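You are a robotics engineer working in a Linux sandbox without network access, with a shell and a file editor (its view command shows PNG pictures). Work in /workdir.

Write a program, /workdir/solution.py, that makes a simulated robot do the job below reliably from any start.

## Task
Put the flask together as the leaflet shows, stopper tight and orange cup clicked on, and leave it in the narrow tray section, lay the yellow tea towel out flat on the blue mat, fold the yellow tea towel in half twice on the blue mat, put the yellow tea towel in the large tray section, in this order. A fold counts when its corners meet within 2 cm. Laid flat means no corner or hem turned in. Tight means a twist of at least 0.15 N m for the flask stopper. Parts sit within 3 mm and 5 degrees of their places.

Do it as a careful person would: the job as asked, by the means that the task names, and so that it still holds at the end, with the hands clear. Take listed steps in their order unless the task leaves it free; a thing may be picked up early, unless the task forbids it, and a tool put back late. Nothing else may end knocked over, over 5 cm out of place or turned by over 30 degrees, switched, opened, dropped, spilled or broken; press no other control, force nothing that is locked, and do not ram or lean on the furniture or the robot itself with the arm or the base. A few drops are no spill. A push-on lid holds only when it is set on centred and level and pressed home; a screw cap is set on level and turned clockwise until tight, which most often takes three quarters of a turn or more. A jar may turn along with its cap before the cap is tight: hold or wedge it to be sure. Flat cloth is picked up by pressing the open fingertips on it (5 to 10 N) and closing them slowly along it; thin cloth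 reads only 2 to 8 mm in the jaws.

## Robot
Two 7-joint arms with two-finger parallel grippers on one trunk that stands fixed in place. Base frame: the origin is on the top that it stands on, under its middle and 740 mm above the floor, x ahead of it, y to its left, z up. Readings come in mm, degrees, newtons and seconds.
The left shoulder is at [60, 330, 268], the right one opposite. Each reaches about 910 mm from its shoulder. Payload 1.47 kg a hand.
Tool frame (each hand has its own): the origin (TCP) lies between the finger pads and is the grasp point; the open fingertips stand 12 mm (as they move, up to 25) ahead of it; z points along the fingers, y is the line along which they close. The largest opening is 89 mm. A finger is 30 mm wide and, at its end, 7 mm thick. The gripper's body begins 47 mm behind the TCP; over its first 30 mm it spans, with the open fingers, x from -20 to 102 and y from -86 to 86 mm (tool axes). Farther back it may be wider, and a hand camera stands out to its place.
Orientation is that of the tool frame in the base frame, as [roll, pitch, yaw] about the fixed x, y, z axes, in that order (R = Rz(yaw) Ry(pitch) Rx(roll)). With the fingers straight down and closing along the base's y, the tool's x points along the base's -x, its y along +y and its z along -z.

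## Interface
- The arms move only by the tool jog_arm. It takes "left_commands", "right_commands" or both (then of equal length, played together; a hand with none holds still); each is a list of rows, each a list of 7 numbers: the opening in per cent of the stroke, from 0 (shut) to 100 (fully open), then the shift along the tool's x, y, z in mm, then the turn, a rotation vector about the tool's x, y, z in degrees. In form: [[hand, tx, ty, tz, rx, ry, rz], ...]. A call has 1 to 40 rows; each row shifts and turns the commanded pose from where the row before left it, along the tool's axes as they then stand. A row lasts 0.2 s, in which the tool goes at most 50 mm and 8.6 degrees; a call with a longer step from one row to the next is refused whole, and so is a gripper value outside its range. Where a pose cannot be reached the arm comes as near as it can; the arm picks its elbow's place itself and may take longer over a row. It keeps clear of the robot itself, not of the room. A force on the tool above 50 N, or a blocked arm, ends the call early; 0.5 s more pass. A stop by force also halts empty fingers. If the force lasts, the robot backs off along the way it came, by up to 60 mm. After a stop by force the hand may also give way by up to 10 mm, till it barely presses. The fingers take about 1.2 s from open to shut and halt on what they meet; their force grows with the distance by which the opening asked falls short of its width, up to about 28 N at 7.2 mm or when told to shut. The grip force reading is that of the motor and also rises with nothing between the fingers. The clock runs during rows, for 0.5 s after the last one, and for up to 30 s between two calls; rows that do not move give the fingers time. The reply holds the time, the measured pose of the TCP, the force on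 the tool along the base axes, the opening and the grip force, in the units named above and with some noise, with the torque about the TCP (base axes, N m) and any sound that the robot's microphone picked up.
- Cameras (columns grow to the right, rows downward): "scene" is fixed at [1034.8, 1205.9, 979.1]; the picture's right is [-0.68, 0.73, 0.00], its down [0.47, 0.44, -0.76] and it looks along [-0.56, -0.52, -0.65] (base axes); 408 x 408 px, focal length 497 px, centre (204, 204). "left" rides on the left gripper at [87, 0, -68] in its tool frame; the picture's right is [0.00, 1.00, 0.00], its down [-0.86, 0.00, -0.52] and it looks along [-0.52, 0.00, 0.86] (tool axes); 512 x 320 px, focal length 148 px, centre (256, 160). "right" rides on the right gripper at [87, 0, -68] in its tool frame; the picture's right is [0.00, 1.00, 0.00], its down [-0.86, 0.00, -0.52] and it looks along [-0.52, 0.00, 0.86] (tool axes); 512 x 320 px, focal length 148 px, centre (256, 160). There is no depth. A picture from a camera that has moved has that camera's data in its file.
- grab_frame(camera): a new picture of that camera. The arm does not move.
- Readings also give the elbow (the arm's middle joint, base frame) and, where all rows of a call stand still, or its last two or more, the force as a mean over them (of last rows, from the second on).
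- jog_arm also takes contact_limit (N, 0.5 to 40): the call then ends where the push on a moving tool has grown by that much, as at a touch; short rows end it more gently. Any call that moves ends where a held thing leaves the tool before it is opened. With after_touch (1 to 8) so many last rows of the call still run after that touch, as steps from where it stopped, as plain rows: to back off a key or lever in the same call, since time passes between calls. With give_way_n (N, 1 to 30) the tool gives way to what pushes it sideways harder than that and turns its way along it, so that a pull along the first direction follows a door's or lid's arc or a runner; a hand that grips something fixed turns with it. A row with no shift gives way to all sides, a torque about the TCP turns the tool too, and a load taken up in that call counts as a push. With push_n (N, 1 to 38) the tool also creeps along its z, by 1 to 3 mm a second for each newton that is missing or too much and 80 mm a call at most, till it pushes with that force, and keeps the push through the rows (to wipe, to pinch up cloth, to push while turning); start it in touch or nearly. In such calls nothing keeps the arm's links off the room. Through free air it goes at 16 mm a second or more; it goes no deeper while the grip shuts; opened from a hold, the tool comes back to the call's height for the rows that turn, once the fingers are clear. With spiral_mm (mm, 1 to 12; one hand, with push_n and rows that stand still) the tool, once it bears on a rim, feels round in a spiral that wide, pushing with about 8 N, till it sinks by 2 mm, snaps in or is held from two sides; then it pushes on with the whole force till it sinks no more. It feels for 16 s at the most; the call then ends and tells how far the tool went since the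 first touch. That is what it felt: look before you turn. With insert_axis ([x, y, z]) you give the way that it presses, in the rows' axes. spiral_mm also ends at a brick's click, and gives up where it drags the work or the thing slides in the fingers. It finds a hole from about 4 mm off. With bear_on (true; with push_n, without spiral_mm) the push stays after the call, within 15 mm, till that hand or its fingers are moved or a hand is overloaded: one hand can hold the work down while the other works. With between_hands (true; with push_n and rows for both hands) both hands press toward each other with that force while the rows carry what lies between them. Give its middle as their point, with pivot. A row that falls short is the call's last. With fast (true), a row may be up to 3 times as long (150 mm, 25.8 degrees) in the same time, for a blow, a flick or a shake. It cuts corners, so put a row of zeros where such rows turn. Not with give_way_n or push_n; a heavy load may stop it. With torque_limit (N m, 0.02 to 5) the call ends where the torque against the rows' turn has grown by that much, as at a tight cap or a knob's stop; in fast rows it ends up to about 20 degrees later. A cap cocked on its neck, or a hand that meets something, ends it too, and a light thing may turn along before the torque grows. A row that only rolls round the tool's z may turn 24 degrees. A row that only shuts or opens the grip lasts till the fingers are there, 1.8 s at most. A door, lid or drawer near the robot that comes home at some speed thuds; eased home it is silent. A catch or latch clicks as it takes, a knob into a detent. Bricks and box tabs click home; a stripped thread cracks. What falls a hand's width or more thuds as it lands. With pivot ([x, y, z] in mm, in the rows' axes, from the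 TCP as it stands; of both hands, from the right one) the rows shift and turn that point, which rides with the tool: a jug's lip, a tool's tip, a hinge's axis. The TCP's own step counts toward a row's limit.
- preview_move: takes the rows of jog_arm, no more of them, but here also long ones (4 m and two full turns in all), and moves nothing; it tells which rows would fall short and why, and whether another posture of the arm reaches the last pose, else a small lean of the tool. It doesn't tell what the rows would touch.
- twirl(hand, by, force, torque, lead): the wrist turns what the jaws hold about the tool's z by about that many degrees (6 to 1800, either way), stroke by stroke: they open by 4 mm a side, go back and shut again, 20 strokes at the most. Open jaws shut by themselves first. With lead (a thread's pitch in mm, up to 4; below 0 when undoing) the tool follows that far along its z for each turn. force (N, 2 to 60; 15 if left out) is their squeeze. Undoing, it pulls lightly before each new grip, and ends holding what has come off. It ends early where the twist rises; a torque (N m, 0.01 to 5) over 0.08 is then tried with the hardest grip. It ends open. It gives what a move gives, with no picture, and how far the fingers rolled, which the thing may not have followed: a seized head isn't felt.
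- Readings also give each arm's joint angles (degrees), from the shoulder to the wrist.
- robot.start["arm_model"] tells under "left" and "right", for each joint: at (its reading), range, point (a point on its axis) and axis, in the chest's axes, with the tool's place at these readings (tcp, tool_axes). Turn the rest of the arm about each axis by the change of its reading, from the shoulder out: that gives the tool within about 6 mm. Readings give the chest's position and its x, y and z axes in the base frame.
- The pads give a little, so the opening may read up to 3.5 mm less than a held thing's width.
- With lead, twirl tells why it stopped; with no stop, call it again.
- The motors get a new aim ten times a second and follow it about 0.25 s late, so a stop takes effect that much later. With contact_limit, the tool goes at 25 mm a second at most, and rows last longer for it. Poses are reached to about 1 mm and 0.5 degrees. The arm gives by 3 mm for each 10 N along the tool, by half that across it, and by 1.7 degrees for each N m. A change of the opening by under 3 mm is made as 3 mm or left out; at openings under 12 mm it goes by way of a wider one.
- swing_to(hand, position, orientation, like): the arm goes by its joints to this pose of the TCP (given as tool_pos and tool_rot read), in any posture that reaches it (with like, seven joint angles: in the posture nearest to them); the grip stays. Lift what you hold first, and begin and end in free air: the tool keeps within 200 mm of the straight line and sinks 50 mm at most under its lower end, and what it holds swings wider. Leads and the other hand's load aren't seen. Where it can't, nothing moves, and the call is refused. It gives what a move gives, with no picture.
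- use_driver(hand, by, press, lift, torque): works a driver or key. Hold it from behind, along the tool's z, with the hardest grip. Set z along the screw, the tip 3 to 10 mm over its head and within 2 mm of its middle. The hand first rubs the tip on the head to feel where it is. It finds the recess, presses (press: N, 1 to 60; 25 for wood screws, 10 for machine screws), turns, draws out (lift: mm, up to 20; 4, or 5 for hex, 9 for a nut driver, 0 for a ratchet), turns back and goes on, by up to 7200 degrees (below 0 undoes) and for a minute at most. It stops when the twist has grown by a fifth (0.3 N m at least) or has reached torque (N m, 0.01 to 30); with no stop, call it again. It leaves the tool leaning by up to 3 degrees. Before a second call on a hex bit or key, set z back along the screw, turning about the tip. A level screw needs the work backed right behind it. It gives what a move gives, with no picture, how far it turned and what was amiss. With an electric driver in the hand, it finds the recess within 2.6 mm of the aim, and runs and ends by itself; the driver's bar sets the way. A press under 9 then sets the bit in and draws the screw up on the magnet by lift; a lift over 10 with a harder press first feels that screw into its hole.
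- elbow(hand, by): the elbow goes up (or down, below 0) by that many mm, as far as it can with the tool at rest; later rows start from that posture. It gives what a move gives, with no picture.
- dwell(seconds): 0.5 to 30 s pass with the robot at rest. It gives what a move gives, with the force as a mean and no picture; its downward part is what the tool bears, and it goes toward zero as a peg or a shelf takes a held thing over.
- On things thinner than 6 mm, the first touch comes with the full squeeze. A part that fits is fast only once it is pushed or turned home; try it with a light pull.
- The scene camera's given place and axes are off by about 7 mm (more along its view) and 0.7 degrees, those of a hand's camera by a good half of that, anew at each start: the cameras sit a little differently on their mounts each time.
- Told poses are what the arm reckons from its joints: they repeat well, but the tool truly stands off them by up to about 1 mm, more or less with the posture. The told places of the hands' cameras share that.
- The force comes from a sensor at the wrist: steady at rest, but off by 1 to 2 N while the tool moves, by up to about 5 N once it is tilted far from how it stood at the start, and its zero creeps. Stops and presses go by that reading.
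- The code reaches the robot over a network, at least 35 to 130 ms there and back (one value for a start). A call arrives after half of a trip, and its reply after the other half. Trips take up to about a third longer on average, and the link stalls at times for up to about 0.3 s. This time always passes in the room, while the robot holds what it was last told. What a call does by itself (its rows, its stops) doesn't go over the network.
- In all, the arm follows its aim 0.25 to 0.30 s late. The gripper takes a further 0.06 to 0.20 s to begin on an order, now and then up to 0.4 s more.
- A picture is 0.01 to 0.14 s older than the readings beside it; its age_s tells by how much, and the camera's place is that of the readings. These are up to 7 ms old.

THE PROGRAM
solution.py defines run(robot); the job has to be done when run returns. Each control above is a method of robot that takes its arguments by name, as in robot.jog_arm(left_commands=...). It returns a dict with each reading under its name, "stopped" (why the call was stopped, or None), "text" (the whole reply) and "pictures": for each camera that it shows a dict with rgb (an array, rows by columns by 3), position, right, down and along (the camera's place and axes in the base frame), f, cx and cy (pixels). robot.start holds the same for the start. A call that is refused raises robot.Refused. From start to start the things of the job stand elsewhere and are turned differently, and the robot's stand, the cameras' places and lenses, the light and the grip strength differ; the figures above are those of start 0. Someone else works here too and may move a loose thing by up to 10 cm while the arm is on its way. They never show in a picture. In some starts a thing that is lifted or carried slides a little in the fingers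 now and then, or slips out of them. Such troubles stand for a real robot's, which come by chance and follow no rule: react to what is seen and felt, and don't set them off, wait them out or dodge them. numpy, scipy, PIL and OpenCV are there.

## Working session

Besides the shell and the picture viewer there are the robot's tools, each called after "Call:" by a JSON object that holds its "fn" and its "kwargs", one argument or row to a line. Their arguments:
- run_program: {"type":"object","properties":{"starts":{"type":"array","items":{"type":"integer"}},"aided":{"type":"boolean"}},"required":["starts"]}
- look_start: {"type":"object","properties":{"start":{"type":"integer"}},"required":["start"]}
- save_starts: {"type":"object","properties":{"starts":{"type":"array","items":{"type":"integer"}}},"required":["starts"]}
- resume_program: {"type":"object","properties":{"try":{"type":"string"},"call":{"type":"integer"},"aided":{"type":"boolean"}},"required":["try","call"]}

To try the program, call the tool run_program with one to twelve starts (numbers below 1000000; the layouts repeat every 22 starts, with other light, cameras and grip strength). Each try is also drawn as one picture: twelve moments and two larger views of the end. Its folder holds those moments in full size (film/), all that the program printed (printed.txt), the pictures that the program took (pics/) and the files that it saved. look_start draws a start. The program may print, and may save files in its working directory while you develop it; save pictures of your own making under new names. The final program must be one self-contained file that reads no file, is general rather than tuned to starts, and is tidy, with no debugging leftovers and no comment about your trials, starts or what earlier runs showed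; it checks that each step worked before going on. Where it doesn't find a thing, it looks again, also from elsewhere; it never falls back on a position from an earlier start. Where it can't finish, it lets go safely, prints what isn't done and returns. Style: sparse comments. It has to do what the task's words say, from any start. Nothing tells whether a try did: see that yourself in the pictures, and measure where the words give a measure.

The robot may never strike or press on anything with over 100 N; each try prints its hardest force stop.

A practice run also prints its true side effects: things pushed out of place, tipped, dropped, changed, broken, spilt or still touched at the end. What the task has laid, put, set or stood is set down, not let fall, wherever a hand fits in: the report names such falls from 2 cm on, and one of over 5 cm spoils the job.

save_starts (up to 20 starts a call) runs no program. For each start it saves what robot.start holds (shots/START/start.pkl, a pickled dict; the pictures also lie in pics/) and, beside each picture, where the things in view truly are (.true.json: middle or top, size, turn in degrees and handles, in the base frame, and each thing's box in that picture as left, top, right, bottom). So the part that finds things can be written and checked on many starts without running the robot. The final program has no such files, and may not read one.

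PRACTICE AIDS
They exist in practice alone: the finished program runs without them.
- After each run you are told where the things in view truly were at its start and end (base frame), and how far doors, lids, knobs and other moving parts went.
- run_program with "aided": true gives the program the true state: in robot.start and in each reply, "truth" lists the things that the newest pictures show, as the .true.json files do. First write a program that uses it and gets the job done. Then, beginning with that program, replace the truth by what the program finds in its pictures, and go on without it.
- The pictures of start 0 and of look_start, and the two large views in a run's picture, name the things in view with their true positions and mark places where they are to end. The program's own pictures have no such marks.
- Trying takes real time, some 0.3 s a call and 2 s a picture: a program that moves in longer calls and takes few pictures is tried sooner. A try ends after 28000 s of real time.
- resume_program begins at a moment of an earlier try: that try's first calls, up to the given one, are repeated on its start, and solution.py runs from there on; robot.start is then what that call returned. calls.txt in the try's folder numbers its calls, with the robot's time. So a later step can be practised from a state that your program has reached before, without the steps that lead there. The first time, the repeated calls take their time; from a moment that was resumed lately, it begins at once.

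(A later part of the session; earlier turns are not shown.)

```bash
cd /workdir; cat src/a_head.py src/d_things.py src/e_cloth.py src/f_bench.py
```

```text
"""Assemble a flask, then spread, fold and stow a tea towel, with two arms."""
from contextlib import suppress
from itertools import product
from typing import Callable, NamedTuple

import cv2
import numpy as np
from scipy import ndimage, optimize
from scipy.spatial.transform import Rotation

BOTH = LEFT, RIGHT = 'left', 'right'
UP = np.array([0.0, 0.0, 1.0])


class Trouble(Exception):
    pass


# ---------------------------------------------------------------- geometry

def unit(v):
    v = np.asarray(v, float)
    return v / (np.linalg.norm(v) + 1e-12)


def dist(a, b):
    return float(np.linalg.norm(np.asarray(a, float) - np.asarray(b, float)))


def at(xy, z):
    return np.array([xy[0], xy[1], z], float)


def heading(v):
    return float(np.degrees(np.arctan2(v[1], v[0])))


def direction(angle):
    return np.array([np.cos(np.radians(angle)), np.sin(np.radians(angle))])


def wrap(angle, period=360.0):
    return (angle + period / 2) % period - period / 2


def turn(rotvec):
    return Rotation.from_rotvec(rotvec, degrees=True).as_matrix()


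def rotvec(matrix):
    return Rotation.from_matrix(matrix).as_rotvec(degrees=True)


def frame(z, x):
    z = unit(z)
    x = unit(np.asarray(x, float) - z * np.dot(x, z))
    return np.column_stack([x, np.cross(z, x), z])


def down(yaw, lean=0.0, toward=0.0):
    """Fingers down, camera on the side `yaw`, tips leaning by `lean` to the side `toward`."""
    return turn(at(direction(toward - 90), 0) * lean) @ frame(-UP, at(direction(yaw), 0))



# ---------------------------------------------------------------- flask parts and tray

class Part(NamedTuple):
    """An upright round part, in mm."""
    name: str
    tinted: Callable
    width: float
    height: float
    rims: tuple         # radii of the circles that its top shows
    depth: float        # how far down the fingertips take it
    set_on: float       # its top above the flask's foot when it is let go
    home: float         # its top above the flask's foot when it is in place


def is_grey(warm, red):
    return (np.abs(warm) < 0.35) & (np.abs(red) < 0.2)


def is_green(warm, red):
    return (red < -0.2) & (warm > red)


def is_orange(warm, red):
    return (red > 0.15) & (red > 0.45 * warm)


BODY = Part('flask body', is_green, 58, 136, (12.5, 15.5), 56, 136, 136)
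STRAINER = Part('strainer', is_grey, 22, 42, (9.0, 11.3), 18, 156, 146)
STOPPER = Part('stopper', is_grey, 39, 31, (18.5,), 22, 156, 149)
WHITE_CUP = Part('white cup', is_grey, 47, 40, (22.0,), 26, 157, 157)
ORANGE_CUP = Part('orange cup', is_orange, 58, 52, (27.5,), 32, 169, 164)
FLASK = ORANGE_CUP._replace(name='flask', height=164, depth=56)
PARTS = BODY, ORANGE_CUP, WHITE_CUP, STOPPER, STRAINER


def roundness(view, grid, z, radius, width):
    """How well the edges seen at height z run along a circle about each cell (-1 to 1), and where it is seen."""
    colours, seen = view.sample(grid.points(z))
    logs = cv2.GaussianBlur(np.log(colours), (0, 0), 0.7 * width / grid.cell)
    dx, dy = np.gradient(logs, grid.cell, axis=(0, 1))
    weight = seen / ((dx * dx + dy * dy).sum(2) + (0.06 / width) ** 2)
    steps = np.arange(-int((radius + 3 * width) / grid.cell), int((radius + 3 * width) / grid.cell) + 1) * grid.cell
    x, y = np.meshgrid(steps, steps, indexing='ij')
    ring = np.exp(-0.5 * ((np.hypot(x, y) - radius) / width) ** 2)
    ring /= ring.sum()
    angle = 2 * np.arctan2(y, x)
    score = (cv2.filter2D((dx * dx - dy * dy).sum(2) * weight, -1, ring * np.cos(angle))
             + cv2.filter2D(2 * (dx * dy).sum(2) * weight, -1, ring * np.sin(angle)))
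    return score, cv2.filter2D(seen.astype(float), -1, ring)


def peak(grid, score):
    i, j = np.unravel_index(np.argmax(score), score.shape)
    near = score[max(i - 1, 0):i + 2, max(j - 1, 0):j + 2]
    shift = np.zeros(2)
    if near.shape == (3, 3):
        for axis, (a, b, c) in enumerate((near[:, 1], near[1, :])):
            shift[axis] = 0.5 * (a - c) / min(a - 2 * b + c, -1e-9)
    return grid.place((i, j) + shift), float(score[i, j])


def part_map(views, part, grid):
    rim = np.mean(part.rims)
    scores, seen = zip(*[roundness(view, grid, part.height, rim, 1.6) for view in views])
    score = sum(scores) / np.maximum(sum(seen), 1.5)
    tint = vote(views, part.tinted, 0.3 * part.height if part is BODY else part.height, grid)
    tint = ndimage.uniform_filter(tint, int(1.3 * rim / grid.cell))
    return score * np.clip(tint / 0.5, 0.2, 1)


def find_parts(views, parts, taken=()):
    """Where each part most likely stands; `taken` lists (place, radius) where none can be."""
    places, taken = {}, list(taken)
    for part in parts:
        score = part_map(views, part, TABLE)
        for xy, radius in taken:
            score[TABLE.within(xy, radius + part.width / 2 - 4)] = 0
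        xy, best = peak(TABLE, score)
        log('part', part.name, xy.round(1), round(best, 2))
        if best > 0.3:
            places[part] = xy
            taken.append((xy, part.width / 2))
    return places


def find_top(view, part, near, z):
    """The middle of a part's top circle close to a guess, or None."""
    grid = Grid(near - 60, near + 60, 0.6)
    score = np.mean([roundness(view, grid, z, rim, 0.8)[0] for rim in part.rims], axis=0)
    xy, best = peak(grid, np.where(grid.within(near, 12), score, 0))
    log('top', part.name, xy.round(1), round(best, 2))
    return xy if best > 0.3 and dist(xy, near) < 11 else None


TRAY_SIZE, TRAY_HEIGHT, TRAY_FLOOR = np.array([345.0, 220.0]), 28, 6
NARROW_AT, DIVIDER_AT, LARGE_AT = -127, -85, 42


def is_brown(warm, red):
    return (warm > 0.2) & (red > 0.1) & (red > 0.42 * warm)


def large_section(tray):
    return Box(tray.world((LARGE_AT, 0)), (248, 208), tray.yaw)


def find_tray(views, earlier=None):
    """The tray, turned so that its first axis runs from the narrow section to the large one."""
    brown = np.minimum(vote(views, is_brown, 0), vote(views, is_brown, TRAY_HEIGHT))
    mask = ndimage.binary_fill_holes(morph(morph(brown > 0.7, cv2.MORPH_OPEN, 1), cv2.MORPH_CLOSE, 6))
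    outline = TABLE.outline(morph(mask, cv2.MORPH_OPEN, 25))
    if len(outline) < 300:
        raise Trouble('the tray is not in sight')
    rough = Box.around(outline)
    tray = Box(rough.centre, TRAY_SIZE, rough.yaw + (0 if rough.size[0] > rough.size[1] else 90))
    if earlier:     # the flask may hide the narrow end
        tray = Box(tray.centre, TRAY_SIZE, earlier.yaw + wrap(tray.yaw - earlier.yaw, 180))
        along = tray.local(outline)[:, 0]
        tray.centre += tray.axes[0] * (along.max() - TRAY_SIZE[0] / 2)
        outline = outline[along > along.max() - 220]

    def misfit(pose):
        return Box(pose[:2], TRAY_SIZE - 3, pose[2]).outside(outline)

    fit = optimize.least_squares(misfit, np.r_[tray.centre, tray.yaw], loss='cauchy')
    log('tray', fit.x.round(1), np.percentile(np.abs(fit.fun), 80).round(1))
    if np.percentile(np.abs(fit.fun), 80) > 9:
        raise Trouble('the tray is partly hidden')
    trays = [Box(fit.x[:2], TRAY_SIZE, fit.x[2] + flip) for flip in (0, 180)]
    return trays[0] if earlier else max(trays, key=lambda tray: divider_contrast(views, tray))


def divider_contrast(views, tray):
    local = Grid((DIVIDER_AT - 20, -80), (DIVIDER_AT + 20, 80), 2.0)
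    points = np.dstack([tray.world(local.xy), local.points(TRAY_HEIGHT)[..., 2]])
    spreads = [np.ptp(np.log(colours).mean((1, 2))) for colours, seen in (view.sample(points) for view in views)
               if seen.all()]
    return float(np.mean(spreads)) if spreads else 0.0


# ---------------------------------------------------------------- the towel in pictures

TOWEL = np.array([292.0, 434.0])
CORNERS = list(product((-1, 1), repeat=2))


def is_cream(warm, red):
    return (warm > 0.1) & (red < 0.42 * warm + 0.03) & (red > -0.05)


def towel_mask(view, mat, z=3):
    colours, seen = view.sample(TABLE.points(z))
    warm, red = chroma(colours)
    seen &= (TABLE.xy[..., 0] < mat.corner((1, 0))[0] + 55) & (TABLE.xy[..., 1] < 925)
    yellow = morph(is_yellow(warm, red) & seen, cv2.MORPH_OPEN, 1)
    pale = is_cream(warm, red) | ((mat.outside(TABLE.xy) < -6) & (warm > -0.07) & (red > -0.13))
    near = morph(yellow, cv2.MORPH_DILATE, 12)
    mask = morph(morph(yellow, cv2.MORPH_CLOSE, 4) | (pale & near & seen), cv2.MORPH_OPEN, 1)
    return largest_patch(mask, yellow)


def largest_patch(mask, weight):
    labels, count = ndimage.label(mask)
    sizes = ndimage.sum(weight, labels, range(1, count + 2))
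    return ndimage.binary_fill_holes(labels == 1 + np.argmax(sizes))


class Shape:
    """The towel's silhouette."""

    def __init__(self, grid, mask):
        self.mask, self.cells, self.outline = mask, grid.xy[mask], grid.outline(mask)
        self.area = len(self.cells) * grid.cell ** 2
        if self.area < 4000:
            raise Trouble('the towel is not in sight')
        self.centre, self.box = self.cells.mean(0), Box.around(self.outline)

    def farthest(self, xy):
        return self.outline[np.argmax(np.linalg.norm(self.outline - xy, axis=1))]

    def extreme(self, toward):
        return self.outline[np.argmax(self.outline @ np.asarray(toward, float))]

    def corner(self, signs):
        """The cloth's corner that belongs to a corner of its box."""
        return self.extreme(np.asarray(signs) @ self.box.axes)


class Heap(Shape):
    """The towel in any state, roughly, from one view."""

    def __init__(self, view, mat, z=3):
        super().__init__(TABLE, towel_mask(view, mat, z))
        self.view, self.z = view, z

    def looks_like(self, size):
        return (np.abs(self.box.size - size - 6).max() < 22 and self.area > 0.93 * size.prod()
                and abs(self.box.yaw) < 10)

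    def inward(self, xy, radius=55):
        """The direction from a point of the outline into the cloth."""
        return unit(self.cells[np.linalg.norm(self.cells - xy, axis=1) < radius].mean(0) - xy)

    def inner_spot(self, toward, allowed):
        """A place to one side that lies so far inside the outline that a pinch there gets the top layer alone."""
        depth = np.minimum(ndimage.distance_transform_edt(self.mask) * TABLE.cell, 48)
        return peak(TABLE, (depth + 0.02 * TABLE.xy @ toward + 50) * (allowed & self.mask))[0]

    def corners(self, radius=60, sharpest=0.42):
        """Points of the outline with little cloth about them."""
        kernel = disc(round(radius / TABLE.cell)).astype(np.float32)
        cover = cv2.filter2D(self.mask.astype(np.float32), -1, kernel / kernel.sum(), borderType=cv2.BORDER_CONSTANT)
        cover = cover[tuple(np.round((self.outline - TABLE.low) / TABLE.cell).astype(int).T)]
        found = []
        for i in np.argsort(cover):
            if cover[i] < sharpest and all(dist(self.outline[i], xy) > 1.5 * radius for xy in found):
                found.append(self.outline[i])
        return found

    def runs_along(self, xy, angle, radius=45):
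        """How well the checks on top at a place run along and across a heading, from -1 to 1."""
        grid = Grid(xy - radius, xy + radius, 2.0)
        warm = cv2.GaussianBlur(chroma(self.view.sample(grid.points(self.z))[0])[0], (0, 0), 1)
        dx, dy = np.gradient(warm)
        weight = (dx * dx + dy * dy) * grid.within(xy, radius)
        return float(np.average(np.cos(4 * (np.arctan2(dy, dx) - np.radians(angle))), weights=weight + 1e-12))


class Sheet(Shape):
    """The flat or folded towel, to the millimetre, each part from the view most nearly above it."""

    def __init__(self, views, rough, z):
        grid = Grid(rough.centre - rough.size / 2 - 45, rough.centre + rough.size / 2 + 45, 1.0)
        colours, seen = zip(*[view.sample(grid.points(z)) for view in views])
        away = [np.linalg.norm(grid.xy - view.told_origin[:2], axis=-1) + 1e3 * ~s for view, s in zip(views, seen)]
        lit = [self.bright(c) for c in colours]
        nearest = np.argmin(away, axis=0)
        mask = morph(np.choose(nearest, lit) & (rough.outside(grid.xy) < 12), cv2.MORPH_OPEN, 2)
        super().__init__(grid, largest_patch(mask, mask))
        self.spans = [self.spans_along(axis) for axis in np.argsort(self.box.size)]
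        self.diagonals = [dist(self.corner((-1, side)), self.corner((1, -side))) for side in (-1, 1)]
        inside = morph(self.mask, cv2.MORPH_ERODE, 6)
        self.flaps = float(np.choose(nearest, [self.slant(c, inside & s) for c, s in zip(colours, seen)]).max())

    @staticmethod
    def bright(colours):
        """Yellow and cream are equally bright in red, and far brighter than the mat or the tray."""
        light, (warm, red) = colours[..., 0], chroma(cv2.blur(colours, (3, 3)))
        nearby = ndimage.maximum_filter(ndimage.uniform_filter(light, 7), 31)
        usual = np.average(light, weights=is_yellow(warm, red) + 1e-9)
        brown = (red > 0.43 * warm) & (warm > 0.15) & (light < 0.97 * usual)
        return (light > 0.64 * nearby) & (light > 0.5 * usual) & ((warm > 0.1) | (light > 0.85 * nearby)) & ~brown

    def spans_along(self, axis):
        """The least and the greatest extent of the cloth along an axis of its box."""
        along, stations = self.box.local(self.cells).T[[axis, 1 - axis]]
        reach = self.box.size[1 - axis] / 2 - 16
        extents = [np.ptp(along[np.abs(stations - s) < 2]) + 1 for s in np.linspace(-reach, reach, 60)]
        return min(extents), max(extents)

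    def slant(self, colours, inside):
        """How strongly edges run askew to the checks, as they do round a flap."""
        gradient = np.stack(np.gradient(cv2.GaussianBlur(np.log(colours), (0, 0), 1.2), axis=(0, 1)), -1)
        gradient = gradient @ self.box.axes.T
        askew = ndimage.gaussian_filter(gradient.prod(-1).sum(-1) * inside, 6)
        return np.abs(askew) / np.average(np.square(gradient).sum((-2, -1)), weights=inside + 1e-9)

    def square_corner(self, signs):
        """Where the two hems that run toward a corner of the box would meet."""
        local = self.box.local(self.outline) * signs
        short = self.box.size / 2 - local
        meet = self.box.size / 2
        for axis in (0, 1):
            on_hem = (short[:, axis] < 40) & (short[:, 1 - axis] > 45) & (short[:, 1 - axis] < 100)
            if on_hem.any():
                meet[axis] = np.median(local[on_hem, axis])
        return self.box.world(meet * signs)

    def gap(self, signs):
        """How much cloth is missing at a corner."""
        return float((self.square_corner(signs) - self.corner(signs)) @ unit(np.asarray(signs) @ self.box.axes))

    def fits(self, widths, lengths):
        """Whether the cloth keeps within a range of widths and a range of lengths."""
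        return all(low <= least and most <= high for (least, most), (low, high) in zip(self.spans, (widths, lengths)))

    def is_flat(self, slack):
        """A turned hem shortens the towel across it, a turned corner along its diagonal."""
        return (self.fits(*np.add.outer(TOWEL, (-slack, 16))) and min(self.diagonals) > np.hypot(*TOWEL) - slack - 3
                and max(self.gap(c) for c in CORNERS) < slack + 3 and self.flaps < 0.115 * slack)

    def is_strip(self):
        """Halves that miss each other make the strip wider by half of what they miss."""
        return self.fits((130, 158), (410, 450)) and max(self.gap((1, s)) for s in (-1, 1)) < 12 and self.flaps < 1.6

    def is_packet(self, corner, slack):
        """Layers that have shifted or are tucked under change the packet's size or put it out of square."""
        square = min(self.diagonals) > 247 and np.ptp(self.diagonals) < 10.5
        return (self.fits((130, 159), (202, 228)) and self.spans[1][1] > 212 and square
                and self.gap(np.sign(self.box.local(corner))) < 10 and self.flaps < 0.115 * slack)


# ---------------------------------------------------------------- the work place

PARK = at((330, -120), 300), down(50)
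LEFT_VIEWS = [((330, 600, 260), 90), ((350, 620, 260), 0), ((330, 600, 240), -90), ((345, 380, 360), 0)]
RIGHT_VIEWS = [((350, 130, 240), 90), ((350, 130, 300), 0), ((380, 100, 200), -70)]


class Bench:
    """The arms with their cameras, and where the mat and the tray are."""

    def __init__(self, robot):
        self.arms = Arms(robot)
        self.lens = {LEFT: Lens(), RIGHT: Lens()}
        self.mat = self.tray = None

    def look(self, hand):
        return View(self.arms.picture(hand), self.lens[hand])

    def tour(self, hand, poses, shift=(0, 0, 0)):
        views = []
        for pos, yaw in poses:
            self.arms.rise(hand, 240 if self.arms.pos(hand)[0] > 200 else 330)
            self.arms.swing(hand, np.add(pos, shift), down(yaw))
            views.append(self.look(hand))
        return views

    def park(self):
        if dist(self.arms.pos(RIGHT), PARK[0]) > 20:
            self.arms.rise(RIGHT, 170)
            self.arms.swing(RIGHT, *PARK)

    def survey(self):
        """Look the table over with both hands and true up their cameras; gives the left hand's views."""
        views = self.tour(LEFT, LEFT_VIEWS[:2])
        others = self.tour(RIGHT, RIGHT_VIEWS)
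        self.park()
        views += self.tour(LEFT, LEFT_VIEWS[2:])
        close = self.tour(LEFT, [((400, 400, 180), 130)])
        balance(views)
        balance(others)
        for shift in (30, -40, 40), (-30, 40, 80), None:
            try:
                self.mat = calibrate(views + close, rough_mat(views), learn_mat=True)
                self.tray = find_tray(views)
                break
            except Trouble:
                if shift is None:
                    raise
                views = self.tour(LEFT, LEFT_VIEWS, shift)
        calibrate(others, self.mat, learn_mat=False)
        return views

    def check_tray(self):
        """Look whether the tray has been moved; a new place counts once two looks agree on it."""
        places = [self.tray]
        for attempt in range(4):
            try:
                tray = find_tray(self.tour(LEFT, LEFT_VIEWS[:2], shift=(0, 60 - 30 * attempt, 15 * attempt)), self.tray)
            except Trouble:
                continue
            for place in places:
                if dist(tray.centre, place.centre) < 12 and abs(wrap(tray.yaw - place.yaw)) < 6:
                    self.tray = place
                    return
            places.append(tray)

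    def let_go(self):
        """Set down whatever the left hand holds, open both hands and draw them back."""
        arms = self.arms
        if arms.grip[LEFT] == 0 and arms.width(LEFT) > 1:
            arms.feel(LEFT, 30, 4)
        for hand in BOTH:
            arms.set_grip({hand: min(arms.width(hand) + 30, 89)})
            arms.shift([hand], -80 * arms.rot(hand)[:, 2], UP * 100, step=25)
```

```bash
cd /workdir; cat src/b_motion.py src/c_view.py src/z_dev.py; cat ctx.py; cat t_pk.py
```

```text
# ---------------------------------------------------------------- arms

ELBOW_LIMIT = -105      # the elbows keep ahead of this x, clear of the window
LEANS = range(-40, 41, 8)


class Chain:
    """Kinematics of one arm in the base frame."""

    def __init__(self, model, chest):
        self.zero = np.array(model['at'], float)
        self.range = np.array(model['range'], float)
        self.points = np.array(model['point'], float) + chest
        self.axes = np.array([unit(a) for a in model['axis']])
        self.tcp = np.array(model['tcp'], float) + chest
        self.tool = Rotation.from_matrix(np.array(model['tool_axes'], float).T).as_matrix()
        self.base = self.points[0, :2]
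        self.sense = np.sign(self.axes[0, 2])

    def forward(self, q):
        rot, shift = np.eye(3), np.zeros(3)
        points, axes = [], []
        steps = Rotation.from_rotvec(self.axes * (q - self.zero)[:, None], degrees=True).as_matrix()
        for point, axis, step in zip(self.points, self.axes, steps):
            points.append(rot @ point + shift)
            axes.append(rot @ axis)
            shift = shift + rot @ (point - step @ point)
            rot = rot @ step
        return rot @ self.tcp + shift, rot @ self.tool, np.array(points), np.array(axes)

    def inverse(self, pos, rot):
        """Joint angles for a pose with the elbow up, or None when it is not within easy reach."""
        wrist = pos - 200 * rot[:, 2]
        q = np.array([self.sense * heading(wrist[:2] - self.base), 0, 0, 110, 0, 70, 0], float)
        free = [0, 1, 3, 4, 5, 6]
        for count in range(60):
            p, r, points, axes = self.forward(q)
            if count == 0:
                x = r.T @ rot[:, 0]
                q[6] = heading(x) * np.sign(axes[6] @ r[:, 2])
                continue
            error = np.r_[pos - p, 200 * np.radians(rotvec(rot @ r.T))]
            if np.linalg.norm(error) < 0.5:
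                q[6] = wrap(q[6])
                inside = (q > self.range[:, 0] + 6) & (q < self.range[:, 1] - 6)
                return q if inside.all() and q[3] > 30 and points[3, 0] > ELBOW_LIMIT else None
            jac = np.vstack([np.cross(axes, p - points).T, 200 * axes.T])[:, free]
            step = np.degrees(np.linalg.solve(jac.T @ jac + 100 * np.eye(6), jac.T @ error))
            q[free] += step * min(1.0, 20 / np.abs(step).max())
        return None

    def roll_between(self, q0, q1):
        rots = [self.forward(q0 + (q1 - q0) * s)[1] for s in np.linspace(0, 1, 9)]
        return sum(rotvec(a.T @ b)[2] for a, b in zip(rots, rots[1:]))


class Arms:
    """Moves the hands to poses given in the base frame."""

    def __init__(self, robot):
        self.robot = robot
        self.state = robot.start
        chest = np.array(robot.start['chest position'], float)
        self.chain = {h: Chain(robot.start['arm_model'][h], chest) for h in (LEFT, RIGHT)} \
            if 'arm_model' in robot.start else load_chains()
        self.grip = {h: self.percent(self.width(h)) if self.width(h) > 9 else 0.0 for h in (LEFT, RIGHT)}
        self.aim = {h: (self.pos(h), self.rot(h)) for h in (LEFT, RIGHT)}

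    def pos(self, hand):
        return np.array(self.state[hand + '_tool_pos'], float)

    def rot(self, hand):
        return Rotation.from_euler('xyz', self.state[hand + '_tool_rot'], degrees=True).as_matrix()

    def joints(self, hand):
        return np.array(self.state[hand + '_joint angles'], float)

    def width(self, hand):
        return float(self.state[hand + '_grip_width'])

    def force(self, hand):
        return np.array(self.state[hand + '_force'], float)

    def outward(self, hand, xy):
        return heading(np.asarray(xy)[:2] - self.chain[hand].base)

    @staticmethod
    def percent(width):
        return float(np.clip(width / 0.89, 0, 100))

    def call(self, name, aims=None, **args):
        """Call the robot, and keep track of the poses that the next rows start from."""
        self.state = getattr(self.robot, name)(**args)
        trace(self, name, args)
        for hand, aim in (aims or {}).items():
            near = aim and dist(aim[0], self.pos(hand)) < 3 and np.abs(rotvec(aim[1].T @ self.rot(hand))).max() < 2
            self.aim[hand] = aim if near and not self.state['stopped'] else (self.pos(hand), self.rot(hand))
        return self.state

    def jog(self, rows, aims=None, **options):
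        commands = {h + '_commands': [[float(v) for v in row] for row in r] for h, r in rows.items()}
        return self.call('jog_arm', aims or dict.fromkeys(rows), **commands, **options)

    def still(self, hand, count=1):
        return [[self.grip[hand], 0, 0, 0, 0, 0, 0]] * count

    def set_grip(self, widths):
        for hand, width in widths.items():
            self.grip[hand] = self.percent(width)
        return self.jog({h: self.still(h) for h in widths}, {h: self.aim[h] for h in widths})

    def leg(self, hand, start, goal, joints, around):
        """A function from 0..1 to poses, the number of rows it needs, and the joints at its end."""
        (p0, r0), (p1, r1) = start, goal
        chain = self.chain[hand]
        swing = np.cross(UP, r0.T @ r1[:, 2])
        swing = unit(swing) * np.degrees(np.arctan2(np.linalg.norm(swing), r0[:, 2] @ r1[:, 2]))
        roll = rotvec((r0 @ turn(swing)).T @ r1)[2]
        if around or abs(roll) > 20:
            end = chain.inverse(p1, r1)
            if end is not None:
                roll += 360 * round((chain.roll_between(joints, end) - roll) / 360)
                joints = end
        a, b = p0[:2] - chain.base, p1[:2] - chain.base

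        def pose(s):
            p = p0 + (p1 - p0) * s
            if around:
                radius = np.linalg.norm(a) * (1 - s) + np.linalg.norm(b) * s
                p[:2] = chain.base + radius * direction(heading(a) * (1 - s) + heading(b) * s)
            return p, r0 @ turn(swing * s) @ turn(UP * roll * s)

        marks = [pose(s)[0] for s in np.linspace(0, 1, 9)]
        length = 8 * max(dist(u, v) for u, v in zip(marks, marks[1:]))
        return pose, length, np.hypot(np.linalg.norm(swing), roll), joints

    def move(self, ways, step=45.0, around=False, hold=0, **options):
        """Lead each hand through its list of (position, orientation); the hands keep in step."""
        poses = {h: [self.aim[h]] for h in ways}
        joints = {h: self.joints(h) for h in ways}
        for goals in zip(*ways.values()):
            legs, count = {}, 1
            for hand, (p, r) in zip(ways, goals):
                start = poses[hand][-1]
                goal = np.asarray(p, float), start[1] if r is None else r
                legs[hand], length, angle, joints[hand] = self.leg(hand, start, goal, joints[hand], around)
                count = max(count, int(np.ceil(length / step)), int(np.ceil(angle / 8.2)))
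            for hand in ways:
                poses[hand] += [legs[hand](i / count) for i in range(1, count + 1)]
        rows = {h: [[self.grip[h], *(r0.T @ (p1 - p0)), *rotvec(r0.T @ r1)]
                    for (p0, r0), (p1, r1) in zip(way, way[1:])] + self.still(h, hold)
                for h, way in poses.items()}
        for first in range(0, len(rows[next(iter(rows))]), 40):
            aims = {h: way[:first + 41][-1] for h, way in poses.items()}
            self.jog({h: r[first:first + 40] for h, r in rows.items()}, aims, **options)
            if self.state['stopped']:
                return False
        return all(dist(self.pos(h), poses[h][-1][0]) < 8 for h in ways)

    def go(self, hand, pos, rot=None, **options):
        return self.move({hand: [(pos, rot)]}, **options)

    def rise(self, hand, z):
        if self.pos(hand)[2] < z - 3:
            self.go(hand, at(self.aim[hand][0], z))

    def swing(self, hand, pos, rot):
        """Go by the joints to a pose, ending with the elbow up."""
        pos = np.asarray(pos, float)
        like = self.chain[hand].inverse(pos, rot)
        if like is None:
            raise Trouble(f'the {hand} hand does not reach {pos.round()}')
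        pitch = -np.arcsin(np.clip(rot[2, 0], -1, 1))
        yaw = np.arctan2(rot[1, 0], rot[0, 0]) if np.hypot(*rot[:2, 0]) > 1e-6 else 0.0
        rest = (turn(UP * np.degrees(yaw)) @ turn([0, np.degrees(pitch), 0])).T @ rot
        angles = np.degrees([np.arctan2(rest[2, 1], rest[1, 1]), pitch, yaw])
        try:
            self.call('swing_to', {hand: (pos, rot)}, hand=hand, position=pos.tolist(), orientation=angles.tolist(),
                      like=like.tolist())
        except self.robot.Refused:
            if not self.go(hand, pos, rot, around=True):
                raise Trouble(f'the {hand} hand finds no way to {pos.round()}') from None

    def tidy(self, hand):
        """Bring a drifted elbow back up."""
        if abs(self.joints(hand)[2]) > 25 or self.state[hand + '_elbow'][0] < ELBOW_LIMIT:
            self.call('elbow', {hand: self.aim[hand]}, hand=hand, by=150)

    def travel(self, hand, pos, rot, over):
        """Go to a pose, crossing the table no lower than `over`."""
        if dist(self.pos(hand)[:2], pos[:2]) < 20:
            over = 0
        self.rise(hand, over)
        self.swing(hand, at(pos, max(over, pos[2])), rot)
        if over > pos[2]:
            self.go(hand, pos, hold=1)

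    def reach(self, hand, tips, yaw, twists=(0,), over=0):
        """A pose with the shut fingertips at a point, closing level, leaning as little as the reach allows."""
        for lean, twist in sorted(product(LEANS, twists), key=lambda c: 2 * abs(c[0]) + abs(c[1])):
            pos, rot = tips_at(tips, down(yaw + twist, lean, yaw + twist))
            if all(self.chain[hand].inverse(at(pos, z), rot) is not None for z in {pos[2], max(pos[2], over)}):
                return pos, rot
        raise Trouble(f'the {hand} hand does not reach {np.round(tips)}')

    def shift(self, hands, *steps, **options):
        """Move hands by steps from where they truly are, which after a push is not where they were sent."""
        self.move({h: [(self.pos(h) + s, None) for s in np.cumsum(steps, axis=0)] for h in hands}, **options)
        self.aim.update({h: (self.pos(h), self.rot(h)) for h in hands})

    def feel(self, hand, z, limit=3, step=5):
        """Go straight down to z, or to the first touch; tell whether there was one."""
        self.go(hand, at(self.aim[hand][0], z), step=step, contact_limit=limit)
        return bool(self.state['stopped'])

    def push(self, hand, force, **options):
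        return self.jog({hand: self.still(hand, 5)}, push_n=force, **options)

    def tips(self, hand):
        return self.pos(hand) + self.rot(hand)[:, 2] * fingers(self.width(hand))

    def picture(self, camera):
        reply = self.robot.grab_frame(camera=camera)
        record(self, camera, reply)
        return reply['pictures'][camera]


def fingers(width):
    """How far the fingertips stand ahead of the TCP at an opening."""
    return float(np.interp(width, [25, 40, 58, 75, 89], [25, 24, 21, 17, 12]))


def tips_at(point, rot):
    return np.asarray(point, float) - rot[:, 2] * fingers(0), rot


# ---------------------------------------------------------------- pictures

class Lens:
    """What has been learnt about one hand camera: its mounting error and its colour cast."""

    def __init__(self):
        self.mount = np.zeros(6)
        self.gain = np.ones(3)


class View:
    """A picture with its pinhole camera."""

    def __init__(self, picture, lens):
        self.lens = lens
        self.rgb = np.asarray(picture['rgb'], np.float32)
        self.told_origin = np.array(picture['position'], float)
        self.told_axes = np.array([picture['right'], picture['down'], picture['along']], float)
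        self.f = float(picture['f'])
        self.centre = np.array([picture['cx'], picture['cy']], float) - 0.5

    def pose(self):
        return self.told_origin + self.lens.mount[:3] @ self.told_axes, turn(self.lens.mount[3:]) @ self.told_axes

    def project(self, points):
        origin, axes = self.pose()
        local = (np.asarray(points, float) - origin) @ axes.T
        return self.centre + self.f * local[..., :2] / np.maximum(local[..., 2:], 1e-3)

    def on_plane(self, pixels, z):
        origin, axes = self.pose()
        flat = (np.asarray(pixels, float) - self.centre) / self.f
        ray = np.concatenate([flat, np.ones_like(flat[..., :1])], -1) @ axes
        return origin + ray * (z - origin[2]) / ray[..., 2:]

    def sample(self, points):
        """Balanced colours at a 2-d array of points, and which points are seen past the gripper."""
        pixels = self.project(points).astype(np.float32)
        colours = cv2.remap(self.rgb, pixels[..., 0], pixels[..., 1], cv2.INTER_LINEAR,
                            borderMode=cv2.BORDER_REPLICATE)
        across, below = np.moveaxis(np.abs(pixels - (self.centre[0], 0)), -1, 0)
        slope = (below - self.centre[1]) / self.f
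        gripper = (slope > 0.11) & (across / self.f < 0.42 + 1.15 * slope)
        seen = (across < self.centre[0] - 1) & (pixels[..., 1] > 1) & (slope < 0.72) & ~gripper
        return (colours + 6) * self.lens.gain, seen


class Grid:
    """A level raster of points in the base frame."""

    def __init__(self, low, high, cell):
        self.low, self.cell = np.array(low[:2], float), cell
        self.xy = np.stack(np.meshgrid(*[np.arange(a, b, cell) for a, b in zip(self.low, high)], indexing='ij'), -1)

    def points(self, z):
        return np.dstack([self.xy, np.full(self.xy.shape[:2], float(z))])

    def place(self, index):
        return self.low + self.cell * np.asarray(index, float)

    def within(self, xy, radius):
        return np.linalg.norm(self.xy - np.asarray(xy)[:2], axis=-1) < radius

    def outline(self, mask):
        """The boundary of the largest patch of a mask, in mm."""
        contours = cv2.findContours(mask.astype(np.uint8), cv2.RETR_EXTERNAL, cv2.CHAIN_APPROX_NONE)[0]
        if not contours:
            return np.zeros((0, 2))
        return self.place(max(contours, key=cv2.contourArea)[:, 0, ::-1])


TABLE = Grid((60, -60), (540, 980), 2.0)


def chroma(colours):
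    """Red over blue and red over green, as logarithms."""
    logs = np.log(colours)
    return logs[..., 0] - logs[..., 2], logs[..., 0] - logs[..., 1]


def disc(radius):
    return cv2.getStructuringElement(cv2.MORPH_ELLIPSE, (2 * radius + 1, 2 * radius + 1))


def morph(mask, operation, radius):
    return cv2.morphologyEx(mask.astype(np.uint8), operation, disc(radius)) > 0


class Box:
    """A rectangle on the table; its first side runs nearest to the x axis."""

    def __init__(self, centre, size, yaw):
        self.centre, self.size, self.yaw = np.array(centre, float), np.array(size, float), float(yaw)
        self.axes = np.array([direction(yaw), direction(yaw + 90)])

    @classmethod
    def around(cls, points):
        centre, size, yaw = cv2.minAreaRect(np.asarray(points, np.float32))
        quarters = round(yaw / 90)
        return cls(centre, size[::-1] if quarters % 2 else size, yaw - 90 * quarters)

    def local(self, xy):
        return (np.asarray(xy)[..., :2] - self.centre) @ self.axes.T

    def world(self, local):
        return self.centre + np.asarray(local, float) @ self.axes

    def outside(self, xy):
        return np.max(np.abs(self.local(xy)) - self.size / 2, axis=-1)

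    def corner(self, signs):
        return self.world(self.size / 2 * signs)


def balance(views):
    """Set the camera's gains so that the commonest near-grey, the table top, comes out grey."""
    tints = []
    for view in views:
        colours, seen = view.sample(TABLE.points(0))
        tints.append(np.dstack(chroma(cv2.blur(colours, (5, 5))))[seen])
    counts, warm, red = np.histogram2d(*np.concatenate(tints).T, bins=60, range=[(-0.3, 0.3)] * 2)
    i, j = np.unravel_index(np.argmax(ndimage.gaussian_filter(counts, 1.5)), counts.shape)
    gain = np.array([0, red[j] + 0.005, warm[i] + 0.005])
    views[0].lens.gain *= np.exp(gain - gain.mean())


def vote(views, test, z=0, grid=TABLE):
    """For each cell, the share of the views seeing it whose colour there passes a test."""
    passed, seen_by = 0, 0
    for view in views:
        colours, seen = view.sample(grid.points(z))
        passed = passed + (seen & test(*chroma(cv2.blur(colours, (3, 3)))))
        seen_by = seen_by + seen
    return passed / np.maximum(seen_by, 1)


def is_yellow(warm, red):
    return (warm > 0.55) & (red < 0.42 * warm) & (red > 0)


MAT_SIZE = np.array([400.0, 510.0])


def rough_mat(views):
    """The blue patch, at the degree of blueness that gives it the mat's size."""
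    towel, boxes = vote(views, is_yellow) > 0.3, []
    for level in np.arange(0.12, 0.4, 0.04):
        blue = vote(views, lambda warm, red: (warm < -level) & (warm < red - level / 2)) > 0.4
        mask = morph(blue | towel, cv2.MORPH_CLOSE, 5) & (TABLE.xy[..., 0] < 490)
        outline = TABLE.outline(morph(mask, cv2.MORPH_OPEN, 20))
        if len(outline) > 400:
            boxes.append(Box.around(outline))
    mat = min(boxes, key=lambda box: dist(box.size, MAT_SIZE + 10), default=None)
    if mat is None or dist(mat.size, MAT_SIZE) > 50:
        raise Trouble('the mat is not in sight')
    return mat


def mat_edges(view, mat, reach):
    """Pixels where blue meets grey along the mat's sides, each with its axis and side."""
    found = []
    steps = np.linspace(-reach, reach, 41)
    for axis, side in ((0, 1), (0, -1), (1, 1), (1, -1)):
        along = np.arange(-mat.size[1 - axis] / 2 + 15, mat.size[1 - axis] / 2 - 15, 2.0)
        local = np.zeros((len(along), len(steps), 2))
        local[..., axis] = side * (mat.size[axis] / 2 + steps)
        local[..., 1 - axis] = along[:, None]
        points = np.dstack([mat.world(local), np.ones(local.shape[:2])])
        colours, seen = view.sample(points)
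        colours = ndimage.uniform_filter1d(colours, 7, axis=0)
        warm, red = chroma(colours)
        for row in range(3, len(along) - 3, 5):
            inner, outer = np.median(warm[row, :8]), np.median(warm[row, -8:])
            if not seen[row].all() or inner > outer - 0.22 or abs(outer) > 0.2 or np.abs(red[row, -8:]).max() > 0.11:
                continue
            if warm[row].max() > outer + 0.12 or np.ptp(np.log(colours[row, -8:, 1])) > 0.2:
                continue
            level = colours[row, :, 2] - colours[row, :, 0]
            step = np.argmin(np.convolve(level, [1] * 4 + [-1] * 4, 'valid')[4:-4]) + 8
            high, low = level[step - 8:step - 4].mean(), level[step + 4:step + 8].mean()
            if high - low > 6:
                place = step - 4.5 + np.sum((level[step - 4:step + 4] - low) / (high - low))
                point = points[row, 0] + (points[row, 1] - points[row, 0]) * place
                found.append([*view.project(point), axis, side])
    return np.array(found).reshape(-1, 4)


def calibrate(views, mat, learn_mat):
    """Fit the camera's mounting, and the mat if asked, so that the mat's sides agree in all views."""
    lens = views[0].lens
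    for reach in (30, 14, 10):
        edges = [mat_edges(view, mat, reach) for view in views]
        known = np.r_[mat.centre, mat.size, mat.yaw]

        def misfit(guess):
            lens.mount = guess[:6]
            box = Box(guess[6:8], guess[8:10], guess[10])
            errors = [guess[:3] / 8, guess[3:6] / 0.8, (guess[6:] - known) * (0.02 if learn_mat else 50)]
            for view, found in zip(views, edges):
                points = view.on_plane(found[:, :2], 1)
                axis = found[:, 2].astype(int)
                gap = box.local(points)[np.arange(len(axis)), axis] * found[:, 3] - box.size[axis] / 2
                errors.append(gap * 300 / np.linalg.norm(points - view.told_origin, axis=1))
            return np.concatenate(errors)

        fit = optimize.least_squares(misfit, np.r_[lens.mount, known], loss='soft_l1', f_scale=0.7)
        lens.mount = fit.x[:6]
        mat = Box(fit.x[6:8], fit.x[8:10], fit.x[10])
        log('calib', reach, [len(e) for e in edges], lens.mount.round(2), fit.x[6:].round(1), np.median(np.abs(fit.fun)).round(2))
    return mat

# ---- dev only
import time, pickle
T0 = time.time()
import os
LOG = open('trace.txt', 'a')
START = int(os.getcwd().split('start')[-1].split('_')[0]) if 'start' in os.getcwd() else 0
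BUDGET = [1e9]
class TimeUp(BaseException): pass
def log(*a):
    print(*a, file=LOG, flush=True)
    if a[0] in ('length', 'STAGE spread', 'LAY') and time.time() - T0 > BUDGET[0] + (200 if a[0] == 'LAY' else 0): raise TimeUp
def load_chains():
    s = pickle.load(open('/workdir/shots/1/start.pkl', 'rb'))
    return {h: Chain(s['arm_model'][h], np.array(s['chest position'])) for h in (LEFT, RIGHT)}
NCALL = [0]
def trace(arms, name, args):
    s = arms.state
    NCALL[0] += 1
    hands = [h for h in (LEFT, RIGHT) if h + '_commands' in args or args.get('hand') == h] or [LEFT, RIGHT]
    known = ('t:', 'left_', 'right_', 'chest', 'left joints allow', 'right joints allow', 'stops so far', 'hardest press', 'the left forearm leant XX')
    extra = [l for l in s['text'].split('\n') if not l.startswith(known)]
    opts = {k: v for k, v in args.items() if not k.endswith('_commands') and k not in ('hand', 'position', 'orientation', 'like')}
    line = '  [%d|%.1f|%.0f] %s %s' % (NCALL[0], s['t'], time.time() - T0, name, opts or '')
    for h in hands:
        line += ' %s p%s r%s F%s M%s w%.1f g%.0f q%s' % (h[0].upper(), s[h + '_tool_pos'], [round(v) for v in s[h + '_tool_rot']], s[h + '_force'], s[h + '_moment'], s[h + '_grip_width'], s[h + '_grasp_force'], [round(v) for v in s[h + '_joint angles']])
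    log(line.replace(', ', ','), [e[:150] for e in extra] or '')

TRUTH = {}
NPIC = [0]
def record(arms, camera, reply, tag=''):
    seen = {t['name']: t for t in reply.get('truth', [])}
    TRUTH.update(seen)
    arms.truth = TRUTH
    os.makedirs('data', exist_ok=True)
    NPIC[0] += 1
    NCALL[0] += 1
    keep = {k: v for k, v in reply.items() if k not in ('pictures', 'text', 'truth')}
    pickle.dump(dict(camera=camera, picture=reply['pictures'][camera], truth=dict(TRUTH), seen=list(seen), state=keep), open('data/%03d.pkl' % NPIC[0], 'wb'))
    log('  PIC', NPIC[0], camera, 'call', NCALL[0])
TNAME = {'strainer': 'tea strainer', 'stopper': 'flask stopper', 'flask': 'orange cup'}
def tr(part):
    t = TRUTH.get(TNAME.get(part.name, part.name))
    if t: log('   TRUTH', part.name, t['centre'], t['tilt'], t['yaw'], t['foot_top_z'])
def tw():
    t = TRUTH.get('yellow tea towel')
    if t:
        c = np.array(t['own_corners'])
        log('   TOWEL', [[int(v) for v in k] for k in c], t['lies_open'], t['top_z'], 'd', [round(dist(c[i, :2], c[j, :2])) for i in range(4) for j in range(i)])
def near_corner(xy):
    t = TRUTH.get('yellow tea towel')
    if not t: return None
    d = [dist(c[:2], xy) for c in t['own_corners']]
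    return 'c%d@%d' % (np.argmin(d), min(d))

def restore(bench, run):
    """Calibration of an earlier try, for resumed runs."""
    cache = f'/workdir/runs/{run}/bench.pkl'
    if not os.path.exists(cache):
        ds = [pickle.load(open(f'/workdir/runs/{run}/data/{k:03d}.pkl', 'rb')) for k in range(1, 9)]
        vs = [View(d['picture'], bench.lens[d['camera']]) for d in ds]
        views, others = vs[:2] + vs[5:7], vs[2:5]
        balance(views); balance(others)
        mat = calibrate(views + vs[7:], rough_mat(views), True)
        calibrate(others, mat, False)
        tray = find_tray(views)
        pickle.dump(({h: (l.mount, l.gain) for h, l in bench.lens.items()}, (mat.centre, mat.size, mat.yaw), (tray.centre, tray.size, tray.yaw)), open(cache, 'wb'))
    lens, mat, tray = pickle.load(open(cache, 'rb'))
    for h, (m, g) in lens.items():
        bench.lens[h].mount, bench.lens[h].gain = m, g
    bench.mat, bench.tray = Box(*mat), Box(*tray)

def claim():
    """A running number, so that calls made together can try different things."""
    n = 0
    while True:
        try:
            os.mkdir(f'/workdir/viz/claim{n}')
            log('VARIANT', n, time.strftime('%H:%M:%S'))
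            return n
        except FileExistsError:
            n += 1

def mismatch():
    c = TRUTH['yellow tea towel']['own_corners']
    return max(dist(a[:2], b[:2]) for a in c for b in c)

def describe(s):
    log('sheet', s.box.centre.round(), 'w %d %d l %d %d flaps %.2f gaps %s diag %s' % (*s.spans[0], *s.spans[1], s.flaps, [round(s.gap(c)) for c in CORNERS], [round(dist(s.corner((-1, k)), s.corner((1, -k)))) for k in (-1, 1)]))
from dev import *
import re,ast
def bench_of(run):
    """lens, mat, tray from the trace of a run"""
    L=[l for l in open(f'runs/{run}/trace.txt') if l.startswith('calib 10')]
    f=lambda l:[np.array([float(v) for v in m.split()]) for m in re.findall(r'\[([-\d. e+]+)\]',l)][-2:]
    lens={LEFT:Lens(),RIGHT:Lens()}
    lens[LEFT].mount,m=f(L[0]); lens[RIGHT].mount,_=f(L[1])
    vs=[View(d['picture'],lens[d['camera']]) for d in (load(run,k) for k in range(1,8))]
    balance(vs[:2]+vs[5:7]); balance(vs[2:5])
    return lens,Box(m[:2],m[2:4],m[4])
def view_of(run,k,lens):
    d=load(run,k); return View(d['picture'],lens[d['camera']]),d
import glob,re,sys
for d in sorted(glob.glob(f'runs/{sys.argv[1]}_start*'), key=lambda s:int(s.split('start')[-1])):
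    L=open(d+'/trace.txt').read().split('\n')
    stage=None; last=None; prev=None
    for l in L:
        if l.startswith('  PIC'): pic=l.split()[1]
        if l.startswith('STAGE'): stage=l.split()[1]
        if l.startswith('   TOWEL'): last=l
        if l.startswith('sheet') and stage in sys.argv[2].split(','):
            ds=sorted(map(int,re.search(r"d \[(.*)\]",last).group(1).split(',')))
            mm=ds[1] if stage=='fold1' else ds if stage=='spread' else ds[-1]
            if len(sys.argv)<4 or mm>=int(sys.argv[3]): print(d[-3:],stage,pic,mm,l[l.index(' w ')+1:], last[9:last.index(']]')+2].replace(' ','') if stage!='spread' else last.split(']] ')[1].split(' d')[0])
```

```bash
cd /workdir; python3 t_pk.py 064 spread | cut -c1-170; ls runs/064_start116/data | wc -l
```

```text
105 spread 39 [287, 294, 436, 436, 521, 526] w 291 296 l 435 439 flaps 0.35 gaps [0, 1, 2, 3] diag [524, 519] 1.0 12.0
105 spread 67 [270, 288, 413, 423, 483, 522] w 284 296 l 425 438 flaps 0.50 gaps [4, 8, 15, -1] diag [524, 495] 1.0 19.0
105 spread 72 [276, 281, 416, 418, 482, 520] w 286 297 l 421 435 flaps 0.40 gaps [4, 8, 12, -1] diag [522, 495] 0.99 20.0
105 spread 77 [276, 281, 417, 418, 482, 520] w 286 296 l 422 436 flaps 0.35 gaps [4, 6, 12, 0] diag [522, 497] 0.99 20.0
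105 spread 85 [277, 293, 422, 430, 498, 527] w 287 295 l 429 439 flaps 0.33 gaps [1, 3, 11, -1] diag [527, 508] 1.0 13.0
105 spread 90 [282, 293, 427, 430, 505, 527] w 290 295 l 430 435 flaps 0.43 gaps [2, 3, 8, 0] diag [525, 508] 0.99 16.0
105 spread 95 [282, 293, 427, 430, 505, 527] w 290 295 l 429 435 flaps 0.41 gaps [1, 3, 9, 0] diag [525, 508] 0.99 16.0
105 spread 103 [280, 293, 424, 432, 501, 529] w 289 296 l 431 439 flaps 0.34 gaps [-1, 3, 10, -1] diag [528, 510] 1.0 13.0
105 spread 108 [285, 293, 428, 431, 507, 528] w 291 294 l 432 436 flaps 0.37 gaps [0, 3, 7, -1] diag [528, 509] 1.0 16.0
105 spread 113 [285, 293, 428, 431, 507, 528] w 291 295 l 432 437 flaps 0.36 gaps [0, 2, 7, -1] diag [528, 510] 1.0 16.0
105 spread 124 [281, 295, 419, 435, 503, 527] w 286 295 l 433 439 flaps 0.34 gaps [-1, 10, 0, 0] diag [526, 512] 0.98 13.0
106 spread 51 [289, 291, 436, 436, 522, 526] w 293 297 l 435 440 flaps 0.53 gaps [2, 1, 4, 6] diag [520, 523] 1.0 11.0
106 spread 79 [269, 293, 434, 434, 508, 527] w 282 297 l 431 439 flaps 0.46 gaps [6, 1, 2, 4] diag [513, 525] 1.0 17.0
106 spread 84 [258, 290, 428, 434, 501, 519] w 277 294 l 434 437 flaps 0.39 gaps [7, 3, 4, 3] diag [513, 516] 0.98 16.0
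106 spread 89 [256, 291, 416, 433, 491, 518] w 272 286 l 404 438 flaps 0.59 gaps [-8, 2, 2, 4] diag [503, 514] 0.96 20.0
106 spread 97 [292, 292, 433, 438, 523, 526] w 293 297 l 437 441 flaps 0.46 gaps [3, 3, 2, 3] diag [522, 524] 1.0 9.0
107 spread 36 [293, 294, 438, 439, 527, 528] w 294 297 l 436 440 flaps 0.45 gaps [0, 0, 5, 1] diag [527, 522] 1.0 9.0
107 spread 70 [289, 295, 426, 435, 512, 528] w 292 296 l 435 440 flaps 0.44 gaps [7, 1, 0, 2] diag [516, 526] 1.0 15.0
108 spread 36 [291, 294, 435, 436, 524, 525] w 293 298 l 436 440 flaps 0.40 gaps [1, 5, 1, 2] diag [524, 523] 1.0 9.0
108 spread 64 [211, 292, 388, 434, 435, 519] w 234 294 l 350 436 flaps 0.52 gaps [2, 29, 1, 4] diag [518, 488] 0.94 19.0
108 spread 69 [210, 292, 389, 434, 435, 519] w 236 294 l 352 437 flaps 0.51 gaps [3, 29, 1, 5] diag [517, 489] 0.95 19.0
108 spread 74 [257, 292, 399, 434, 476, 519] w 256 294 l 403 437 flaps 0.49 gaps [3, 27, 0, 6] diag [518, 490] 0.96 31.0
108 spread 82 [288, 291, 432, 436, 521, 522] w 291 296 l 434 439 flaps 0.46 gaps [0, 0, 1, 3] diag [522, 522] 1.0 16.0
108 spread 117 [290, 293, 434, 437, 521, 527] w 292 297 l 437 441 flaps 0.40 gaps [4, 1, 2, 4] diag [519, 525] 1.0 9.0
111 spread 36 [291, 295, 430, 438, 518, 529] w 294 298 l 434 439 flaps 0.41 gaps [5, 0, 1, 1] diag [516, 527] 1.0 10.0
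111 spread 64 [293, 293, 430, 436, 521, 525] w 291 297 l 433 439 flaps 0.51 gaps [1, 3, 2, 4] diag [520, 520] 1.0 9.0
111 spread 86 [283, 286, 426, 428, 505, 521] w 287 296 l 425 439 flaps 0.46 gaps [8, 11, 8, 0] diag [519, 503] 1.0 17.0
111 spread 91 [281, 290, 429, 432, 510, 523] w 290 298 l 425 436 flaps 0.49 gaps [2, 11, 2, 1] diag [523, 506] 1.0 15.0
111 spread 96 [281, 290, 429, 432, 510, 523] w 289 297 l 425 437 flaps 0.49 gaps [2, 11, 2, 1] diag [523, 508] 1.0 15.0
111 spread 104 [286, 288, 427, 432, 508, 525] w 287 295 l 426 439 flaps 0.62 gaps [4, 9, 6, -1] diag [524, 506] 0.99 15.0
111 spread 109 [279, 286, 426, 431, 505, 522] w 288 295 l 424 437 flaps 0.71 gaps [2, 11, 6, 0] diag [522, 503] 0.98 15.0
111 spread 114 [282, 288, 428, 432, 510, 522] w 290 295 l 425 439 flaps 0.60 gaps [2, 12, 3, 0] diag [522, 509] 0.99 15.0
112 spread 36 [292, 295, 428, 434, 519, 523] w 293 297 l 435 441 flaps 0.43 gaps [4, 3, 3, 3] diag [519, 523] 1.0 9.0
112 spread 69 [292, 293, 429, 436, 518, 526] w 293 297 l 434 440 flaps 0.45 gaps [1, 5, 1, 1] diag [526, 520] 1.0 12.0
112 spread 99 [291, 293, 430, 435, 515, 529] w 289 295 l 434 439 flaps 0.52 gaps [3, 5, 3, -2] diag [527, 515] 0.99 10.0
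113 spread 56 [283, 284, 427, 437, 508, 526] w 290 296 l 434 439 flaps 0.59 gaps [2, 4, 9, 1] diag [525, 511] 0.99 15.0
113 spread 61 [284, 287, 430, 437, 513, 526] w 292 296 l 435 439 flaps 0.73 gaps [2, 5, 6, 1] diag [526, 513] 0.99 15.0
114 spread 40 [293, 297, 434, 436, 523, 529] w 291 297 l 433 439 flaps 0.48 gaps [-1, -1, 1, 4] diag [521, 528] 1.0 9.0
114 spread 70 [288, 290, 433, 435, 521, 522] w 290 297 l 434 439 flaps 0.63 gaps [1, 3, 6, 6] diag [519, 518] 1.0 11.0
114 spread 90 [285, 292, 431, 437, 514, 529] w 291 296 l 429 438 flaps 0.49 gaps [-2, 6, 7, 1] diag [526, 510] 1.0 12.0
114 spread 95 [272, 292, 408, 433, 498, 514] w 279 298 l 410 434 flaps 0.74 gaps [0, 1, 8, 1] diag [514, 506] 0.96 17.0
114 spread 100 [272, 291, 422, 424, 492, 524] w 287 293 l 422 437 flaps 1.43 gaps [0, 3, 8, -1] diag [523, 498] 0.96 16.0
114 spread 108 [285, 291, 429, 433, 515, 522] w 290 295 l 430 439 flaps 0.51 gaps [2, 3, 7, 2] diag [521, 513] 1.0 16.0
115 spread 38 [293, 295, 438, 438, 525, 530] w 294 298 l 436 441 flaps 0.52 gaps [1, 1, 2, 5] diag [523, 527] 1.0 10.0
115 spread 68 [291, 293, 433, 434, 520, 526] w 256 262 l 433 440 flaps 0.38 gaps [2, 4, -1, 1] diag [506, 504] 0.98 10.0
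115 spread 76 [291, 293, 433, 435, 522, 525] w 290 297 l 434 441 flaps 0.56 gaps [2, 3, 2, 4] diag [521, 521] 1.0 11.0
116 spread 41 [277, 281, 422, 427, 485, 530] w 281 294 l 431 439 flaps 0.53 gaps [-2, 12, 13, 1] diag [528, 499] 0.99 15.0
116 spread 46 [283, 287, 430, 430, 502, 529] w 289 294 l 431 437 flaps 0.55 gaps [-2, 9, 8, 1] diag [527, 500] 0.99 16.0
116 spread 51 [283, 287, 429, 430, 502, 529] w 284 294 l 431 437 flaps 0.51 gaps [-2, 9, 8, 1] diag [528, 500] 0.99 16.0
116 spread 64 [261, 280, 417, 420, 469, 526] w 274 294 l 417 439 flaps 0.61 gaps [1, 17, 16, 2] diag [524, 490] 0.99 23.0
116 spread 69 [278, 288, 428, 431, 503, 526] w 281 296 l 429 437 flaps 0.53 gaps [1, 10, 10, 3] diag [522, 503] 0.99 19.0
116 spread 74 [278, 288, 427, 431, 502, 526] w 280 295 l 430 438 flaps 0.54 gaps [2, 10, 9, 3] diag [522, 503] 0.99 19.0
116 spread 84 [270, 276, 424, 425, 481, 527] w 280 296 l 436 440 flaps 0.51 gaps [2, 12, 11, 2] diag [525, 506] 1.0 17.0
116 spread 89 [276, 283, 429, 431, 501, 524] w 278 296 l 431 437 flaps 0.54 gaps [1, 11, 8, 2] diag [523, 505] 0.99 19.0
116 spread 94 [277, 284, 429, 432, 503, 524] w 278 296 l 433 438 flaps 0.50 gaps [1, 9, 9, 2] diag [524, 506] 0.99 18.0
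116 spread 105 [260, 278, 418, 423, 473, 524] w 247 296 l 367 437 flaps 1.17 gaps [2, 11, 12, 0] diag [524, 484] 0.98 20.0
116 spread 110 [275, 283, 423, 428, 495, 523] w 285 295 l 431 437 flaps 0.41 gaps [2, 8, 11, 1] diag [521, 505] 1.0 15.0
116 spread 115 [278, 283, 423, 431, 499, 523] w 284 295 l 431 437 flaps 0.41 gaps [1, 8, 10, 1] diag [522, 505] 1.0 17.0
116 spread 123 [277, 284, 424, 430, 497, 525] w 281 293 l 435 438 flaps 0.47 gaps [1, 7, 11, 2] diag [521, 505] 0.98 13.0
116 spread 128 [256, 273, 422, 428, 483, 518] w 261 290 l 405 437 flaps 0.44 gaps [2, 6, 12, 2] diag [518, 494] 0.96 26.0
131
```

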